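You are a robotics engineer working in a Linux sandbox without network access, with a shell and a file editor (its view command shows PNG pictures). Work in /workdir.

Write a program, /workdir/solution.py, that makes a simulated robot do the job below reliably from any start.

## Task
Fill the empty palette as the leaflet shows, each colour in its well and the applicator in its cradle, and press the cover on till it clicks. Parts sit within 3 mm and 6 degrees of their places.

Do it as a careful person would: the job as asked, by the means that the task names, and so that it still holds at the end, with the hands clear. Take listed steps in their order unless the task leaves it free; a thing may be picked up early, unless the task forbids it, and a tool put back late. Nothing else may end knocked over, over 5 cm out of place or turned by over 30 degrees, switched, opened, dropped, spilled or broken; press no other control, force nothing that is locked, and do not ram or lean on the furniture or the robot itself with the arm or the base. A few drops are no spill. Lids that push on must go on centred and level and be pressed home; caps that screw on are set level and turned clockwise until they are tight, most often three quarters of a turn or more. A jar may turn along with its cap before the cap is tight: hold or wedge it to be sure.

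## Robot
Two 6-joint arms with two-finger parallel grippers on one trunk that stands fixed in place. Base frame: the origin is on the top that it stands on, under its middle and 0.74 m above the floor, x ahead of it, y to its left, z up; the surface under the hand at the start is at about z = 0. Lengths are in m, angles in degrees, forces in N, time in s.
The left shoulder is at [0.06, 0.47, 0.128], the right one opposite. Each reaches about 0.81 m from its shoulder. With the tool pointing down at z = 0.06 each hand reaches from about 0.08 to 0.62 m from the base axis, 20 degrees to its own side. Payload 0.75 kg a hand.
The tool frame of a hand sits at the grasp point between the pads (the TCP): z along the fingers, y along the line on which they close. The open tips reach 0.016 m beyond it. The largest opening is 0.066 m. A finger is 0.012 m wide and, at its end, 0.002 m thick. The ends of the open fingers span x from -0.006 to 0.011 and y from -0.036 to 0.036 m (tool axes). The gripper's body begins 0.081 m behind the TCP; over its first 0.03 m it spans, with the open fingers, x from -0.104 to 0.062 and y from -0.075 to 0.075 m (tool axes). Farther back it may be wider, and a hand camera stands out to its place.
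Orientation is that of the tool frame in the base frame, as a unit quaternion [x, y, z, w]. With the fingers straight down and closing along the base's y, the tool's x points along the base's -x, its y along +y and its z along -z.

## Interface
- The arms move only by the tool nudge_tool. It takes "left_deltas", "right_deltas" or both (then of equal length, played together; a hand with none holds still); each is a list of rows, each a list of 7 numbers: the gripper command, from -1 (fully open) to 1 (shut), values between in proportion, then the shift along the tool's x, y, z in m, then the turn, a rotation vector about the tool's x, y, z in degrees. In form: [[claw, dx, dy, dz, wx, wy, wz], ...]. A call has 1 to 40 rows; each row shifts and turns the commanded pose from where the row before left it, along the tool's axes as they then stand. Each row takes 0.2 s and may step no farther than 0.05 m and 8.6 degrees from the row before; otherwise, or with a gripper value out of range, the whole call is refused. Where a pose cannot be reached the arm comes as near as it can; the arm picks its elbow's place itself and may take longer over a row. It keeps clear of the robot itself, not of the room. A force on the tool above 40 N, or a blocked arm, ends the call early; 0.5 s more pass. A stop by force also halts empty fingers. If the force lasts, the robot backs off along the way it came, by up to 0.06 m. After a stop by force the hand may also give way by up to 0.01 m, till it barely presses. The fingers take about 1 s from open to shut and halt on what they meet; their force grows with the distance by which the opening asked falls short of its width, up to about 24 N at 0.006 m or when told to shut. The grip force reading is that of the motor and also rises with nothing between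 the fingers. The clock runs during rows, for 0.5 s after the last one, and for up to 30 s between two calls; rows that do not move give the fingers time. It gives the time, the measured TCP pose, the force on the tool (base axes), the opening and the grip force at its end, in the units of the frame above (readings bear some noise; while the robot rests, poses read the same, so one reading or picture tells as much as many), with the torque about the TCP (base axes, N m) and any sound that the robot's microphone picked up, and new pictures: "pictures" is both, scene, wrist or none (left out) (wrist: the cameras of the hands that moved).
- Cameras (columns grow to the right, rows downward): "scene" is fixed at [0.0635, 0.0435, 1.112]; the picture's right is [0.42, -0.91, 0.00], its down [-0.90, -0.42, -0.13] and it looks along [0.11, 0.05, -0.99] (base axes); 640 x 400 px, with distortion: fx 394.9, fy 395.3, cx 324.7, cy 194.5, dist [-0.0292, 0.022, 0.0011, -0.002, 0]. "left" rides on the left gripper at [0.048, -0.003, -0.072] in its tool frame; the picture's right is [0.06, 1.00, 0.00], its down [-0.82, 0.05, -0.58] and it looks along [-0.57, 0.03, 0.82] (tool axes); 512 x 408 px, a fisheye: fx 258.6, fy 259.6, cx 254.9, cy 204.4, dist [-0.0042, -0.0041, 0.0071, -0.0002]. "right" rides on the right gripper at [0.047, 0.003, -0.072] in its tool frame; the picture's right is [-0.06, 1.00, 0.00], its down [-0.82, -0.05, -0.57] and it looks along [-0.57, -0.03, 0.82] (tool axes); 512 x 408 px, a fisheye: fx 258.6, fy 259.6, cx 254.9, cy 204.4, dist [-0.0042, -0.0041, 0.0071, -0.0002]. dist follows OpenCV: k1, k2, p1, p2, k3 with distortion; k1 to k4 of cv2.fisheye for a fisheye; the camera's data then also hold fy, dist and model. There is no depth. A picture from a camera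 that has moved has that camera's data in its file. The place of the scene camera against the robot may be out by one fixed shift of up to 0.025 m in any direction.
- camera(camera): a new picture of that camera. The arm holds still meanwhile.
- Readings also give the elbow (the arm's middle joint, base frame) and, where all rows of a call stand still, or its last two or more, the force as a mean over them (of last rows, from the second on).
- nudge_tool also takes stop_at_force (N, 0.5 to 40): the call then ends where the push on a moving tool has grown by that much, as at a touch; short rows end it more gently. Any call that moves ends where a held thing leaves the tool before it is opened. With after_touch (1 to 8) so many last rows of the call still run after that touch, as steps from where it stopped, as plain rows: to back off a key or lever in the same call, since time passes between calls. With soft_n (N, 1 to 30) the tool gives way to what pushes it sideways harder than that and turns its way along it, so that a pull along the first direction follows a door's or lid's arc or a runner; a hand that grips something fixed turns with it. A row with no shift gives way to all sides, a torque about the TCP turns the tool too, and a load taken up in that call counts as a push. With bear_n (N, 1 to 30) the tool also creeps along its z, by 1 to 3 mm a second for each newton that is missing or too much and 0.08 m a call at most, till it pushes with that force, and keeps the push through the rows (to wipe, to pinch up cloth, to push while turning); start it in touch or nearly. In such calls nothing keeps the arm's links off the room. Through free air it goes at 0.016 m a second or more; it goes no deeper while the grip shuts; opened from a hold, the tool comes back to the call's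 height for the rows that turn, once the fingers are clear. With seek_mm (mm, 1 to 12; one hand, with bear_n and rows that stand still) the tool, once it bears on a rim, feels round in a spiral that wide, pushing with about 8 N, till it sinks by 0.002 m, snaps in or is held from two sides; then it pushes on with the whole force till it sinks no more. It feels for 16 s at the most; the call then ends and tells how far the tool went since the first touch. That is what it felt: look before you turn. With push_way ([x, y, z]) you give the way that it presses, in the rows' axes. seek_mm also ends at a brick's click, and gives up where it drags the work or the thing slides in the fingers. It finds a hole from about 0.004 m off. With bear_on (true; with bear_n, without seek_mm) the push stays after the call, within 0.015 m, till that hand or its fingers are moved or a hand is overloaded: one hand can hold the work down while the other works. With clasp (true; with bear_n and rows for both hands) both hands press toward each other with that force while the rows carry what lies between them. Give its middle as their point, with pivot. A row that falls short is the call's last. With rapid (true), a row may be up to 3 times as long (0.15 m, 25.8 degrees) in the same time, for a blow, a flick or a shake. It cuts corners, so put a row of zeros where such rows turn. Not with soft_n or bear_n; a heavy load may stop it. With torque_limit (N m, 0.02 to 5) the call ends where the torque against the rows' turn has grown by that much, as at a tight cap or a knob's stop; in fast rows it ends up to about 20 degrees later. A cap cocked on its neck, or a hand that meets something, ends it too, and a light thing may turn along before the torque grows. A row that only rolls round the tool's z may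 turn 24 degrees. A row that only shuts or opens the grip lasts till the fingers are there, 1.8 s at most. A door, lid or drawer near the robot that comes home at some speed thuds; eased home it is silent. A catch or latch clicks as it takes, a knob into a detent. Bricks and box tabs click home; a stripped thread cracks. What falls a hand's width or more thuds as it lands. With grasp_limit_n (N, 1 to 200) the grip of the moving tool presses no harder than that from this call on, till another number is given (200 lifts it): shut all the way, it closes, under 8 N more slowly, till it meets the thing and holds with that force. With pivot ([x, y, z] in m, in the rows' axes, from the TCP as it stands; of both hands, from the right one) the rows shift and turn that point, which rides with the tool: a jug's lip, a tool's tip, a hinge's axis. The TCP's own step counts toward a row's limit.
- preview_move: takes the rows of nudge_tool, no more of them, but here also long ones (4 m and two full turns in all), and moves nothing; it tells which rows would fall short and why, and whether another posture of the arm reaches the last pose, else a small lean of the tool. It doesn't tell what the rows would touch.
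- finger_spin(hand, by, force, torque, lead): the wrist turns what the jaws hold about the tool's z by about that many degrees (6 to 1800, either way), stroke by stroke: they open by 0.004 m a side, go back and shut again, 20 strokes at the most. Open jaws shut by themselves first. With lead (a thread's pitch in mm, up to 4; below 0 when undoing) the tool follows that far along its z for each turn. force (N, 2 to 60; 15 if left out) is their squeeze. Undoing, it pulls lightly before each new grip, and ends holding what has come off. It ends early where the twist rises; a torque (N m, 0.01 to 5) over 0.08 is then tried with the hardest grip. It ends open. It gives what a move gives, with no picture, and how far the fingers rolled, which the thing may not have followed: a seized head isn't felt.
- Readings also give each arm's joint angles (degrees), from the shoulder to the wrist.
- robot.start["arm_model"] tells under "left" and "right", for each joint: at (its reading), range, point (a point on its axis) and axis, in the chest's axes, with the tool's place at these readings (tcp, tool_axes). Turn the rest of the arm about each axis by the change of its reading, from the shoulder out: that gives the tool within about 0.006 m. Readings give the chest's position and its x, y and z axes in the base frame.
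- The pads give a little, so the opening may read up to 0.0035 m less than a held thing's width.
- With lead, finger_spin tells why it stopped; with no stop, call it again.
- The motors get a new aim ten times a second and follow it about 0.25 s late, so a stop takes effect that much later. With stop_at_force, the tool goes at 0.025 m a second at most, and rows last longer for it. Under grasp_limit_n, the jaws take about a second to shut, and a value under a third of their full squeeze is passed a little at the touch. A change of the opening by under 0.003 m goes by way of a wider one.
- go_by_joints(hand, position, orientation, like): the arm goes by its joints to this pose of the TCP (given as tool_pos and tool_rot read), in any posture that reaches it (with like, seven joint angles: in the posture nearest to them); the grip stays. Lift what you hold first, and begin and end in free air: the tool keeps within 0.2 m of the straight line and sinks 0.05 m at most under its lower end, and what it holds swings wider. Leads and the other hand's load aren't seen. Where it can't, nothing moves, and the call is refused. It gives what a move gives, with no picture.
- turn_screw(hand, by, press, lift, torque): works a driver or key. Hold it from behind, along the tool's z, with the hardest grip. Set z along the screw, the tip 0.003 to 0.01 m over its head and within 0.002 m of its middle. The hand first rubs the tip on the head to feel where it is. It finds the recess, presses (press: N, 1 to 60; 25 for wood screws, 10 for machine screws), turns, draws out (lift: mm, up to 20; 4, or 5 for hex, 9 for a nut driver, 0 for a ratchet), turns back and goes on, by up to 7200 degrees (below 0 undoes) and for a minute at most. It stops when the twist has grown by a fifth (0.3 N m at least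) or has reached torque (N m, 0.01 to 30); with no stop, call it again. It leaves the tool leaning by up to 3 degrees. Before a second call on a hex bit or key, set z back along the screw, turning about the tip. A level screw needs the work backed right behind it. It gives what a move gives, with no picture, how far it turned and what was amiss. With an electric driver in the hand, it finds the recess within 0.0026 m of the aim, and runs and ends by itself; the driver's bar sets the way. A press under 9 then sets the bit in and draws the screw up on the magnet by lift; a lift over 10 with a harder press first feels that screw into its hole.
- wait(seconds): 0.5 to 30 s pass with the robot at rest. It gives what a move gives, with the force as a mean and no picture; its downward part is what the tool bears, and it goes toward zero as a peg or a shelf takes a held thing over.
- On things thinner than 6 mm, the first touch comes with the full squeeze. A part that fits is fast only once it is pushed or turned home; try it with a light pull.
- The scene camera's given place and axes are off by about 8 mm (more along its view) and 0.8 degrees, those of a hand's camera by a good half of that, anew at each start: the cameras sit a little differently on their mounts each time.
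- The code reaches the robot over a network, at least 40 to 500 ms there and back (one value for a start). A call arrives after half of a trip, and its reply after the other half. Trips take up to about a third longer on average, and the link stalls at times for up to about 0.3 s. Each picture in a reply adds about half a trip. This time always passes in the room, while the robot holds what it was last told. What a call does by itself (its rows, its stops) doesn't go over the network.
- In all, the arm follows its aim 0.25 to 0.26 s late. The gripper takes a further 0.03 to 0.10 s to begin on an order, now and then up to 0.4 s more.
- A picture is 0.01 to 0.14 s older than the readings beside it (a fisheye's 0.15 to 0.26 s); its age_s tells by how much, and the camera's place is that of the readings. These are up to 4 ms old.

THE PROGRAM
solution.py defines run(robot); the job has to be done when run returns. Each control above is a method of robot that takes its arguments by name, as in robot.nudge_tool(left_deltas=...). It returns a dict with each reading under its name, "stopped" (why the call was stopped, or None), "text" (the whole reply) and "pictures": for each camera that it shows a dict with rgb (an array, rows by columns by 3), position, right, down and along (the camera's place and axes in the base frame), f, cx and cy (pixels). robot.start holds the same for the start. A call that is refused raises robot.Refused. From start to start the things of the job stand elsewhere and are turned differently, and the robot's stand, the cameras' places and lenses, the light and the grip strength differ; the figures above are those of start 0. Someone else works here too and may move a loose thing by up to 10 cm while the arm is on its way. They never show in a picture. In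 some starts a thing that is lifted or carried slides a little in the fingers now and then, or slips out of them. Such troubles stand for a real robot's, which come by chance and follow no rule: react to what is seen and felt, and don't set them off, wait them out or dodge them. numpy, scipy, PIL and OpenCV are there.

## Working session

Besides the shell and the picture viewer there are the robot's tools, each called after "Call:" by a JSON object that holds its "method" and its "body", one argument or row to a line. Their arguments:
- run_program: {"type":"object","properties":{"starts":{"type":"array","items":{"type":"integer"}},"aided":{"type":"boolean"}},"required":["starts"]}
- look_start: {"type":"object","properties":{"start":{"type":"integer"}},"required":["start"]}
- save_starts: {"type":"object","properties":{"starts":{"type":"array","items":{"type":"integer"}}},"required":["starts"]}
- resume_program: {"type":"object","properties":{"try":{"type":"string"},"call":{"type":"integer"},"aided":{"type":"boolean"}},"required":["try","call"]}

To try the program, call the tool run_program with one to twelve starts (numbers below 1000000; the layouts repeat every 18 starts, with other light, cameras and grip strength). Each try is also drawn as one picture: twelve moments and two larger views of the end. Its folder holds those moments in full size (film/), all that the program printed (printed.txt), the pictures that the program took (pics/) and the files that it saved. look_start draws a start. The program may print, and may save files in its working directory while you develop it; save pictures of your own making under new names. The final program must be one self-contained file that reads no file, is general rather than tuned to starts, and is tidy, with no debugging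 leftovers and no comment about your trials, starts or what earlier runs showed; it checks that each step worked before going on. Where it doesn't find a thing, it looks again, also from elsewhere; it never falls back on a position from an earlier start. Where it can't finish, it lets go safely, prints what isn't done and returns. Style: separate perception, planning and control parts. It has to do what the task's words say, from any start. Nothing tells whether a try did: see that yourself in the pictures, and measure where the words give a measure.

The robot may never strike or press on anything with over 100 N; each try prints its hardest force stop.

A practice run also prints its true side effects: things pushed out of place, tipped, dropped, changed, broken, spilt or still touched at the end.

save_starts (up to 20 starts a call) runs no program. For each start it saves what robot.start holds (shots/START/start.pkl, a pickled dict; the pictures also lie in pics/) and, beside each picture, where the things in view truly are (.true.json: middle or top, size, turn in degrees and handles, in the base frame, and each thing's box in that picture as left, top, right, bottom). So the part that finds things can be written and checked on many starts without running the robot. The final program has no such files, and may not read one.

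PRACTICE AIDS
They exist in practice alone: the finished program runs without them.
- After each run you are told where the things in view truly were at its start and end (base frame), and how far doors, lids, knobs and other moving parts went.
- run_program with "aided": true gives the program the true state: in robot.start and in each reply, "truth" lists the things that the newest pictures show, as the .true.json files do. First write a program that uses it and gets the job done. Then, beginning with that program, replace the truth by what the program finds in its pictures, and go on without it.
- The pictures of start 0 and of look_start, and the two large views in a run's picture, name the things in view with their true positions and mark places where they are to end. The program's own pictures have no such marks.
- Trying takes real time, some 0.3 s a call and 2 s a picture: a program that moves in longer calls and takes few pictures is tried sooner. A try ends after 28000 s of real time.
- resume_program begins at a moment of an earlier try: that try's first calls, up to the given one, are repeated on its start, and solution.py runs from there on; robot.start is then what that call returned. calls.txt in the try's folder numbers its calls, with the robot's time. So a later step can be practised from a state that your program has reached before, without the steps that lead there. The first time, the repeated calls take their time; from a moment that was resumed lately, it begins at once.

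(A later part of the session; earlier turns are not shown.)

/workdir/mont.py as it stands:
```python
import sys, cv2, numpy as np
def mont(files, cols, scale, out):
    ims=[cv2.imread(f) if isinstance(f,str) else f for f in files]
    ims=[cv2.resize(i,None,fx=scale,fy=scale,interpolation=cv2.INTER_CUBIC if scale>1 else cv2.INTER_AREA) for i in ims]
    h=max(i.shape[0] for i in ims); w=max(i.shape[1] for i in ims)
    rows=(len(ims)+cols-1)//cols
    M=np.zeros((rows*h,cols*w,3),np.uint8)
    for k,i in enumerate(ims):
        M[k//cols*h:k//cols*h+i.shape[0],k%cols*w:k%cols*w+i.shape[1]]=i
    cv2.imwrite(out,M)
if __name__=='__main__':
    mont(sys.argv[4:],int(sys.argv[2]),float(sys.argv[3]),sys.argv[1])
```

Call:
{"method": "run_program", "body": {
  "starts": [0],
  "aided": true
}}

```text
start 0: the program ran to its end; ended at 55 s after 52 calls; force stops 0; side effects: none; picture: runs/003_start0/film.png
truly, at the start (base frame, m): empty palette middle [0.345, -0.018, 0.009], turned -90.0 degrees; cream eyeshadow pan middle [0.155, 0.164, 0.007], turned 169.0 degrees; yellow eyeshadow pan middle [0.533, 0.392, 0.007], turned 122.0 degrees; orange eyeshadow pan middle [0.136, 0.276, 0.007], turned -74.0 degrees; red eyeshadow pan middle [0.244, 0.464, 0.007], turned -34.0 degrees; pink eyeshadow pan middle [0.411, 0.446, 0.007], turned -162.0 degrees; purple eyeshadow pan middle [0.265, 0.173, 0.011], turned -164.0 degrees; blue eyeshadow pan middle [0.181, -0.091, 0.007], turned -37.0 degrees; teal eyeshadow pan middle [0.227, 0.406, 0.007], turned -15.0 degrees; green eyeshadow pan middle [0.181, 0.093, 0.007], turned -47.0 degrees; brown eyeshadow pan middle [0.471, -0.003, 0.007], turned 125.0 degrees; grey eyeshadow pan middle [0.434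, 0.238, 0.011], turned -38.0 degrees; black eyeshadow pan middle [0.574, 0.334, 0.007], turned 44.0 degrees; double-ended applicator middle [0.098, -0.278, 0.005], turned 95.0 degrees; clear palette cover middle [0.364, -0.325, 0.024], turned -104.0 degrees; gold eyeshadow pan middle [0.376, 0.333, 0.011], turned 90.0 degrees
truly, at the end (base frame, m): empty palette middle [0.345, -0.018, 0.009], turned -90.0 degrees; cream eyeshadow pan middle [0.155, 0.164, 0.007], turned 169.0 degrees; yellow eyeshadow pan middle [0.533, 0.392, 0.007], turned 122.0 degrees; orange eyeshadow pan middle [0.136, 0.276, 0.007], turned -74.0 degrees; red eyeshadow pan middle [0.244, 0.464, 0.007], turned -34.0 degrees; pink eyeshadow pan middle [0.411, 0.446, 0.007], turned -162.0 degrees; purple eyeshadow pan middle [0.265, 0.173, 0.011], turned -164.0 degrees; blue eyeshadow pan middle [0.181, -0.091, 0.007], turned -37.0 degrees; teal eyeshadow pan middle [0.227, 0.406, 0.007], turned -15.0 degrees; green eyeshadow pan middle [0.181, 0.093, 0.007], turned -47.0 degrees; brown eyeshadow pan middle [0.471, -0.003, 0.007], turned 125.0 degrees; grey eyeshadow pan middle [0.434, 0.238, 0.011], turned -38.0 degrees; black eyeshadow pan middle [0.574, 0.334, 0.007], turned 44.0 degrees; double-ended applicator middle [0.098, -0.278, 0.005], turned 95.0 degrees; clear palette cover middle [0.364, -0.325, 0.024], turned -104.0 degrees; gold eyeshadow pan middle [0.376, 0.333, 0.011], turned 90.0 degrees
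63 None
z+ right t 31.4 cmd [ 0.33  -0.1    0.093] err mm [ 1.  -0.8  2.2] rot [ 0.2 -0.2 -0.1] F [1.5, 1.1, 1.2] op 0.0663 None
z+ right t 32.2 cmd [ 0.33  -0.1    0.094] err mm [ 0.9 -0.9  1.1] rot [ 0.2 -0.2 -0.1] F [0.6, 1.9, -0.1] op 0.0663 None
z+ right t 33.0 cmd [ 0.33  -0.1    0.095] err mm [ 0.6 -1.2  0. ] rot [ 0.1 -0.1 -0.1] F [1.7, 0.4, -0.1] op 0.0663 None
z+ right t 33.8 cmd [ 0.33  -0.1    0.096] err mm [ 0.1 -1.4 -1. ] rot [-0.1 -0.   0. ] F [0.8, 0.1, -0.2] op 0.0663 None
z+ right t 34.6 cmd [ 0.33  -0.1    0.097] err mm [-0.2 -1.8 -1.9] rot [-0.1 -0.   0. ] F [0.6, 1.0, -0.2] op 0.0663 None
z+ right t 35.4 cmd [ 0.33  -0.1    0.098] err mm [-0.8 -2.8 -2.8] rot [-0.3  0.2  0. ] F [1.2, 0.4, -1.3] op 0.0663 None
z+ right t 36.2 cmd [ 0.33  -0.1    0.099] err mm [-0.8 -2.8 -3.7] rot [-0.3  0.2  0. ] F [0.1, -0.3, -1.7] op 0.0663 None
z+ right t 37.0 cmd [ 0.33 -0.1   0.1 ] err mm [-1.2 -3.4 -4.3] rot [-0.6  0.2  0. ] F [-0.9, -1.8, -0.8] op 0.0663 None
leaf right t 39.0 cmd [ 0.4  -0.13  0.15] err mm [-2.5  1.1 -4.4] rot [-0.1  0.9  0.7] F [2.8, 4.8, 0.1] op 0.0663 None
leaf2 right t 40.2 cmd [ 0.42 -0.1   0.2 ] err mm [-1.4 -5.6  0.6] rot [ 0.2  0.2 -0.3] F [-2.9, -3.1, -1.1] op 0.0663 None
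cover right t 42.5 cmd [ 0.36 -0.32  0.14] err mm [ 0.7  1.9 -0.5] rot [ 0.7 -0.2  0. ] F [3.4, 2.0, 0.3] op 0.0663 None
cover2 right t 43.9 cmd [ 0.3  -0.25  0.08] err mm [1.2 0.7 2.8] rot [ 0.9 -0.   0.3] F [0.7, 1.6, 0.8] op 0.0663 None
x right t 45.8 cmd [ 0.15 -0.25  0.1 ] err mm [ 3.1 -1.9 -0.9] rot [ 0.3 -0.8 -0.6] F [1.3, 2.4, 0.1] op 0.0663 None
app right t 47.7 cmd [ 0.1  -0.27  0.06] err mm [2.1 0.  1.1] rot [ 0.3 -0.6 -0.6] F [0.8, 2.5, 0.2] op 0.0663 None
app right t 49.8 cmd [ 0.1  -0.27  0.06] err mm [ 1.7 -0.1  0.8] rot [ 0.3 -0.8 -0.3] F [1.8, 0.9, -0.6] op 0.0328 None
app right t 51.8 cmd [ 0.1  -0.27  0.06] err mm [ 1.5 -0.4  0.8] rot [ 0.3 -0.8 -0.2] F [1.1, 1.9, -0.1] op 0.0001 None
pan left t 53.9 cmd [0.4  0.44 0.07] err mm [4.2 1.3 4.5] rot [ 0.1 -0.3  0.1] F [0.8, -0.4, 1.0] op 0.0661 None
pan left t 54.7 cmd [0.4   0.44  0.045] err mm [5.  1.  4.6] rot [ 0.1 -0.5  0.1] F [1.2, -0.1, 1.1] op 0.0661 None
wall 94.05008363723755
left hand would fall short: row 1 (row 1: the arm is stretched; short by 0.05 m and 0.0 degrees; no clear posture reaches the last pose from here; it does with the tool turned by [0.0, -30.0, 0.0] degrees about the base axes) dict_keys(['stopped', 'text', 'left hand would fall short', 'truth', 'pictures'])
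```

```bash
cd /workdir; ls runs/003_start0 runs/003_start0/pics | head -70; head -75 runs/003_start0/printed.txt | cut -c1-400; head -20 runs/003_start0/calls.txt | cut -c1-200
```

```text
runs/003_start0:
calls.txt
film
film.png
log.pkl
pics
printed.txt
solution.py

runs/003_start0/pics:
000_left.json
000_left.png
000_right.json
000_right.png
000_scene.json
000_scene.png
001_right.json
001_right.png
004_right.json
004_right.png
005_right.json
005_right.png
006_right.json
006_right.png
008_right.json
008_right.png
009_right.json
009_right.png
010_right.json
010_right.png
048_right.json
048_right.png
050_right.json
050_right.png
050_scene.json
050_scene.png
051_right.json
051_right.png
052_right.json
052_right.png
055_right.json
055_right.png
056_right.json
056_right.png
057_right.json
057_right.png
057_scene.json
057_scene.png
058_left.json
058_left.png
059_left.json
059_left.png
a right t 1.2 cmd [ 0.33 -0.02  0.15] err mm [ 2.1  0.5 -5.8] rot [-0.3  0.2  0.2] F [3.8, 6.5, -0.1] op 0.0663 None
t: 1.2
left_tool_pos: [0.3544, 0.4529, 0.2606]
left_tool_rot: [0.0, 1.0, 0.001, -0.01]
left_wrist_force: [0.9, -0.6, 0.1]
left_ft_torque: [-0.01, 0.04, -0.02]
left_opening: 0.0661
left_grasp_force: 0.1
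left_joint angles: [3.3, -11.3, 0.0, 96.2, 0.0, 96.2, 3.3]
left_elbow: [0.0607, 0.4701, 0.4401]
right_tool_pos: [0.3321, -0.0195, 0.1442]
right_tool_rot: [-0.002, 1.0, -0.003, -0.002]
right_wrist_force: [3.8, 6.5, -0.1]
right_ft_torque: [-0.01, 0.02, 0.07]
right_opening: 0.0663
right_grasp_force: 0.0
right_joint angles: [58.8, 37.0, 0.0, 50.6, 0.1, 92.9, 58.6]
right_elbow: [0.1761, -0.2731, 0.3308]
right joints allow a turn about the tool's z of: [110.0, -230.0]
chest position: [-0.0, 0.0001, 0.128]
chest axes: [[1.0, 0.0, 0.0], [0.0, 1.0, 0.0], [0.0, 0.0, 1.0]]
dict_keys(['stopped', 'text', 't', 'left_tool_pos', 'left_tool_rot', 'left_wrist_force', 'left_ft_torque', 'left_opening', 'left_grasp_force', 'left_joint angles', 'left_elbow', 'right_tool_pos', 'right_tool_rot', 'right_wrist_force', 'right_ft_torque', 'right_opening', 'right_grasp_force', 'right_joint angles', 'right_elbow', "right joints allow a turn about the tool's z of", 'chest position', 'c
same right t 2.0 cmd [ 0.33 -0.02  0.15] err mm [ 1.  -0.6 -8. ] rot [-0.7  0.3  0.2] F [4.1, 6.7, 0.6] op 0.0663 None
same right t 2.8 cmd [ 0.33 -0.02  0.15] err mm [ 1.  -0.6 -8. ] rot [-0.7  0.3  0.2] F [2.9, 6.2, 0.1] op 0.0663 None
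b right t 3.8 cmd [ 0.33 -0.02  0.1 ] err mm [ 0.6 -0.6 -1.3] rot [-0.2  0.1  0.2] F [2.0, 3.5, 0.2] op 0.0663 None
c right t 4.6 cmd [ 0.33 -0.02  0.07] err mm [1.1 0.6 6.8] rot [ 0.6 -0.3  0.1] F [0.3, 0.3, 1.7] op 0.0663 None
cradle right t 5.7 cmd [ 0.28 -0.05  0.06] err mm [ 0.5  0.1 -5.1] rot [-0.5  0.2  0.3] F [2.2, 4.2, -0.3] op 0.0663 None
cradle2 right t 7.5 cmd [ 0.28 -0.05  0.06] err mm [ 1.9 -2.2 -4.1] rot [-0.7  0.1 -0.8] F [1.7, 3.4, -0.8] op 0.0663 None
cradle3 right t 9.3 cmd [ 0.28 -0.05  0.06] err mm [-0.9  1.1 -2.7] rot [-0.3  0.   0. ] F [2.4, 3.8, -1.5] op 0.0663 None
d right t 11.6 cmd [ 0.33 -0.1   0.1 ] err mm [-2.8 -1.9  1. ] rot [ 0.1 -0.1  0.5] F [-2.1, -3.7, -1.6] op 0.0663 None
x+ right t 12.4 cmd [ 0.331 -0.1    0.1  ] err mm [-2.8 -1.7  1.1] rot [ 0.  -0.1  0.3] F [-3.4, -3.4, -0.6] op 0.0663 None
x+ right t 13.2 cmd [ 0.332 -0.1    0.1  ] err mm [-3.6 -1.1  1.7] rot [ 0.2 -0.2  0.3] F [-2.9, -3.1, -1.4] op 0.0663 None
x+ right t 14.0 cmd [ 0.333 -0.1    0.1  ] err mm [-4.5 -1.1  2.2] rot [ 0.  -0.1  0.3] F [-3.8, -3.1, -0.9] op 0.0663 None
x+ right t 14.8 cmd [ 0.334 -0.1    0.1  ] err mm [-4.4 -0.4  1.4] rot [ 0.  -0.1  0.3] F [-2.9, -3.9, -0.5] op 0.0663 None
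x+ right t 15.6 cmd [ 0.335 -0.1    0.1  ] err mm [-3.9 -1.3  1.9] rot [ 0.  -0.1  0.1] F [-2.8, -3.6, -0.6] op 0.0663 None
x+ right t 16.4 cmd [ 0.336 -0.1    0.1  ] err mm [-4.8 -1.2  2. ] rot [ 0.  -0.1  0.1] F [-1.6, -3.5, 0.0] op 0.0663 None
x+ right t 17.2 cmd [ 0.337 -0.1    0.1  ] err mm [-4.9 -0.8  2.1] rot [ 0.  -0.1  0. ] F [-3.3, -3.2, -1.3] op 0.0663 None
x+ right t 17.9 cmd [ 0.338 -0.1    0.1  ] err mm [-4.5 -1.6  1.6] rot [ 0.   0.  -0.1] F [-3.1, -2.7, -0.1] op 0.0663 None
x- right t 18.7 cmd [ 0.337 -0.1    0.1  ] err mm [-3.3 -1.5  1.6] rot [ 0.   0.  -0.1] F [-1.7, -1.3, 0.4] op 0.0663 None
x- right t 19.5 cmd [ 0.336 -0.1    0.1  ] err mm [-2.3 -1.5  1.7] rot [ 0.   0.  -0.1] F [-1.4, -2.3, 0.0] op 0.0663 None
x- right t 20.3 cmd [ 0.335 -0.1    0.1  ] err mm [-1.2 -1.4  1.7] rot [ 0.  -0.1 -0.1] F [0.5, -0.9, 1.0] op 0.0663 None
x- right t 21.1 cmd [ 0.334 -0.1    0.1  ] err mm [-0.1 -1.3  1.7] rot [ 0.  -0.1 -0.1] F [-0.8, -0.1, 0.0] op 0.0663 None
x- right t 21.9 cmd [ 0.333 -0.1    0.1  ] err mm [ 1.2 -0.8  1.7] rot [ 0.2 -0.2 -0.1] F [1.9, 1.9, 1.2] op 0.0663 None
x- right t 22.7 cmd [ 0.332 -0.1    0.1  ] err mm [ 1.3 -0.2  1.3] rot [ 0.2 -0.2  0. ] F [2.2, 1.9, 0.6] op 0.0663 None
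x- right t 23.5 cmd [ 0.331 -0.1    0.1  ] err mm [ 2.  -0.9  0.2] rot [ 0.  -0.1  0. ] F [2.7, 2.6, 0.8] op 0.0663 None
x- right t 24.3 cmd [ 0.33 -0.1   0.1 ] err mm [ 2.1 -0.4  0.2] rot [ 0.  -0.1  0. ] F [1.7, 2.0, 0.1] op 0.0663 None
z- right t 25.1 cmd [ 0.33  -0.1    0.099] err mm [ 2.1 -0.5  0.4] rot [ 0.  -0.1  0. ] F [1.6, 2.3, 0.6] op 0.0663 None
z- right t 25.9 cmd [ 0.33  -0.1    0.098] err mm [ 1.6 -0.9 -0.1] rot [ 0.  -0.1  0. ] F [1.9, 1.5, -0.5] op 0.0663 None
z- right t 26.7 cmd [ 0.33  -0.1    0.097] err mm [ 1.1 -1.6 -0.5] rot [-0.1 -0.   0. ] F [2.3, 2.1, 1.3] op 0.0663 None
z- right t 27.4 cmd [ 0.33  -0.1    0.096] err mm [ 1.  -1.5 -0.1] rot [ 0.  -0.1  0. ] F [2.0, 2.7, -0.5] op 0.0663 None
z- right t 28.2 cmd [ 0.33  -0.1    0.095] err mm [ 0.9 -1.6  0.8] rot [-0.1 -0.1  0. ] F [2.4, 2.0, 0.9] op 0.0663 None
z- right t 29.0 cmd [ 0.33  -0.1    0.094] err mm [ 0.9 -1.   1.7] rot [ 0.1 -0.1 -0.1] F [2.2, 2.4, 0.6] op 0.0663 None
z- right t 29.8 cmd [ 0.33  -0.1    0.093] err mm [ 1.1 -0.8  2.4] rot [ 0.2 -0.2 -0.1] F [1.2, 2.6, 0.9] op 0.0663 None
z- right t 30.6 cmd [ 0.33  -0.1    0.092] err mm [ 1.  -0.8  3.3] rot [ 0.2 -0.2 -0.1] F [1.3, 1.4, 0.8] op 0.0663 None
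z+ right t 31.4 cmd [ 0.33  -0.1    0.093] err mm [ 1.  -0.8  2.2] rot [ 0.2 -0.2 -0.1] F [1.5, 1.1, 1.2] op 0.0663 None
z+ right t 32.2 cmd [ 0.33  -0.1    0.094] err mm [ 0.9 -0.9  1.1] rot [ 0.2 -0.2 -0.1] F [0.6, 1.9, -0.1] op 0.0663 None
z+ right t 33.0 cmd [ 0.33  -0.1    0.095] err mm [ 0.6 -1.2  0. ] rot [ 0.1 -0.1 -0.1] F [1.7, 0.4, -0.1] op 0.0663 None
z+ right t 33.8 cmd [ 0.33  -0.1    0.096] err mm [ 0.1 -1.4 -1. ] rot [-0.1 -0.   0. ] F [0.8, 0.1, -0.2] op 0.0663 None
z+ right t 34.6 cmd [ 0.33  -0.1    0.097] err mm [-0.2 -1.8 -1.9] rot [-0.1 -0.   0. ] F [0.6, 1.0, -0.2] op 0.0663 None
z+ right t 35.4 cmd [ 0.33  -0.1    0.098] err mm [-0.8 -2.8 -2.8] rot [-0.3  0.2  0. ] F [1.2, 0.4, -1.3] op 0.0663 None
z+ right t 36.2 cmd [ 0.33  -0.1    0.099] err mm [-0.8 -2.8 -3.7] rot [-0.3  0.2  0. ] F [0.1, -0.3, -1.7] op 0.0663 None
z+ right t 37.0 cmd [ 0.33 -0.1   0.1 ] err mm [-1.2 -3.4 -4.3] rot [-0.6  0.2  0. ] F [-0.9, -1.8, -0.8] op 0.0663 None
leaf right t 39.0 cmd [ 0.4  -0.13  0.15] err mm [-2.5  1.1 -4.4] rot [-0.1  0.9  0.7] F [2.8, 4.8, 0.1] op 0.0663 None
leaf2 right t 40.2 cmd [ 0.42 -0.1   0.2 ] err mm [-1.4 -5.6  0.6] rot [ 0.2  0.2 -0.3] F [-2.9, -3.1, -1.1] op 0.0663 None
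cover right t 42.5 cmd [ 0.36 -0.32  0.14] err mm [ 0.7  1.9 -0.5] rot [ 0.7 -0.2  0. ] F [3.4, 2.0, 0.3] op 0.0663 None
cover2 right t 43.9 cmd [ 0.3  -0.25  0.08] err mm [1.2 0.7 2.8] rot [ 0.9 -0.   0.3] F [0.7, 1.6, 0.8] op 0.0663 None
x right t 45.8 cmd [ 0.15 -0.25  0.1 ] err mm [ 3.1 -1.9 -0.9] rot [ 0.3 -0.8 -0.6] F [1.3, 2.4, 0.1] op 0.0663 None
app right t 47.7 cmd [ 0.1  -0.27  0.06] err mm [2.1 0.  1.1] rot [ 0.3 -0.6 -0.6] F [0.8, 2.5, 0.2] op 0.0663 None
app right t 49.8 cmd [ 0.1  -0.27  0.06] err mm [ 1.7 -0.1  0.8] rot [ 0.3 -0.8 -0.3] F [1.8, 0.9, -0.6] op 0.0328 None
app right t 51.8 cmd [ 0.1  -0.27  0.06] err mm [ 1.5 -0.4  0.8] rot [ 0.3 -0.8 -0.2] F [1.1, 1.9, -0.1] op 0.0001 None
pan left t 53.9 cmd [0.4  0.44 0.07] err mm [4.2 1.3 4.5] rot [ 0.1 -0.3  0.1] F [0.8, -0.4, 1.0] op 0.0661 None
pan left t 54.7 cmd [0.4   0.44  0.045] err mm [5.  1.  4.6] rot [ 0.1 -0.5  0.1] F [1.2, -0.1, 1.1] op 0.0661 None
wall 94.05008363723755
left hand would fall short: row 1 (row 1: the arm is stretched; short by 0.05 m and 0.0 degrees; no clear posture reaches the last pose from here; it does with the tool turned by [0.0, -30.0, 0.0] degrees about the base axes) dict_keys(['stopped', 'text', 'left hand would fall short', 'truth', 'pictures'])
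1 1.2 s nudge_tool
2 2.0 s nudge_tool
3 2.8 s nudge_tool
4 3.8 s nudge_tool
5 4.6 s nudge_tool
6 5.7 s nudge_tool
7 7.5 s nudge_tool
8 9.3 s nudge_tool
9 11.6 s nudge_tool
10 12.4 s nudge_tool
11 13.2 s nudge_tool
12 14.0 s nudge_tool
13 14.8 s nudge_tool
14 15.6 s nudge_tool
15 16.4 s nudge_tool
16 17.2 s nudge_tool
17 17.9 s nudge_tool
18 18.7 s nudge_tool
19 19.5 s nudge_tool
20 20.3 s nudge_tool
```

```bash
cd /workdir; python3 - <<'E'
import cv2
from mont import mont
R=lambda n:cv2.rotate(cv2.imread(f'runs/003_start0/pics/{n}.png'),cv2.ROTATE_180)
mont([R(n) for n in ['004_right','005_right','006_right','009_right']],2,2,'v/a.png')
mont([R(n) for n in ['048_right','050_right','051_right','052_right']],2,2,'v/b.png')
mont([R(n) for n in ['055_right','056_right','057_right','059_left']],2,2,'v/c.png')
E
```

```text
(no output)
```

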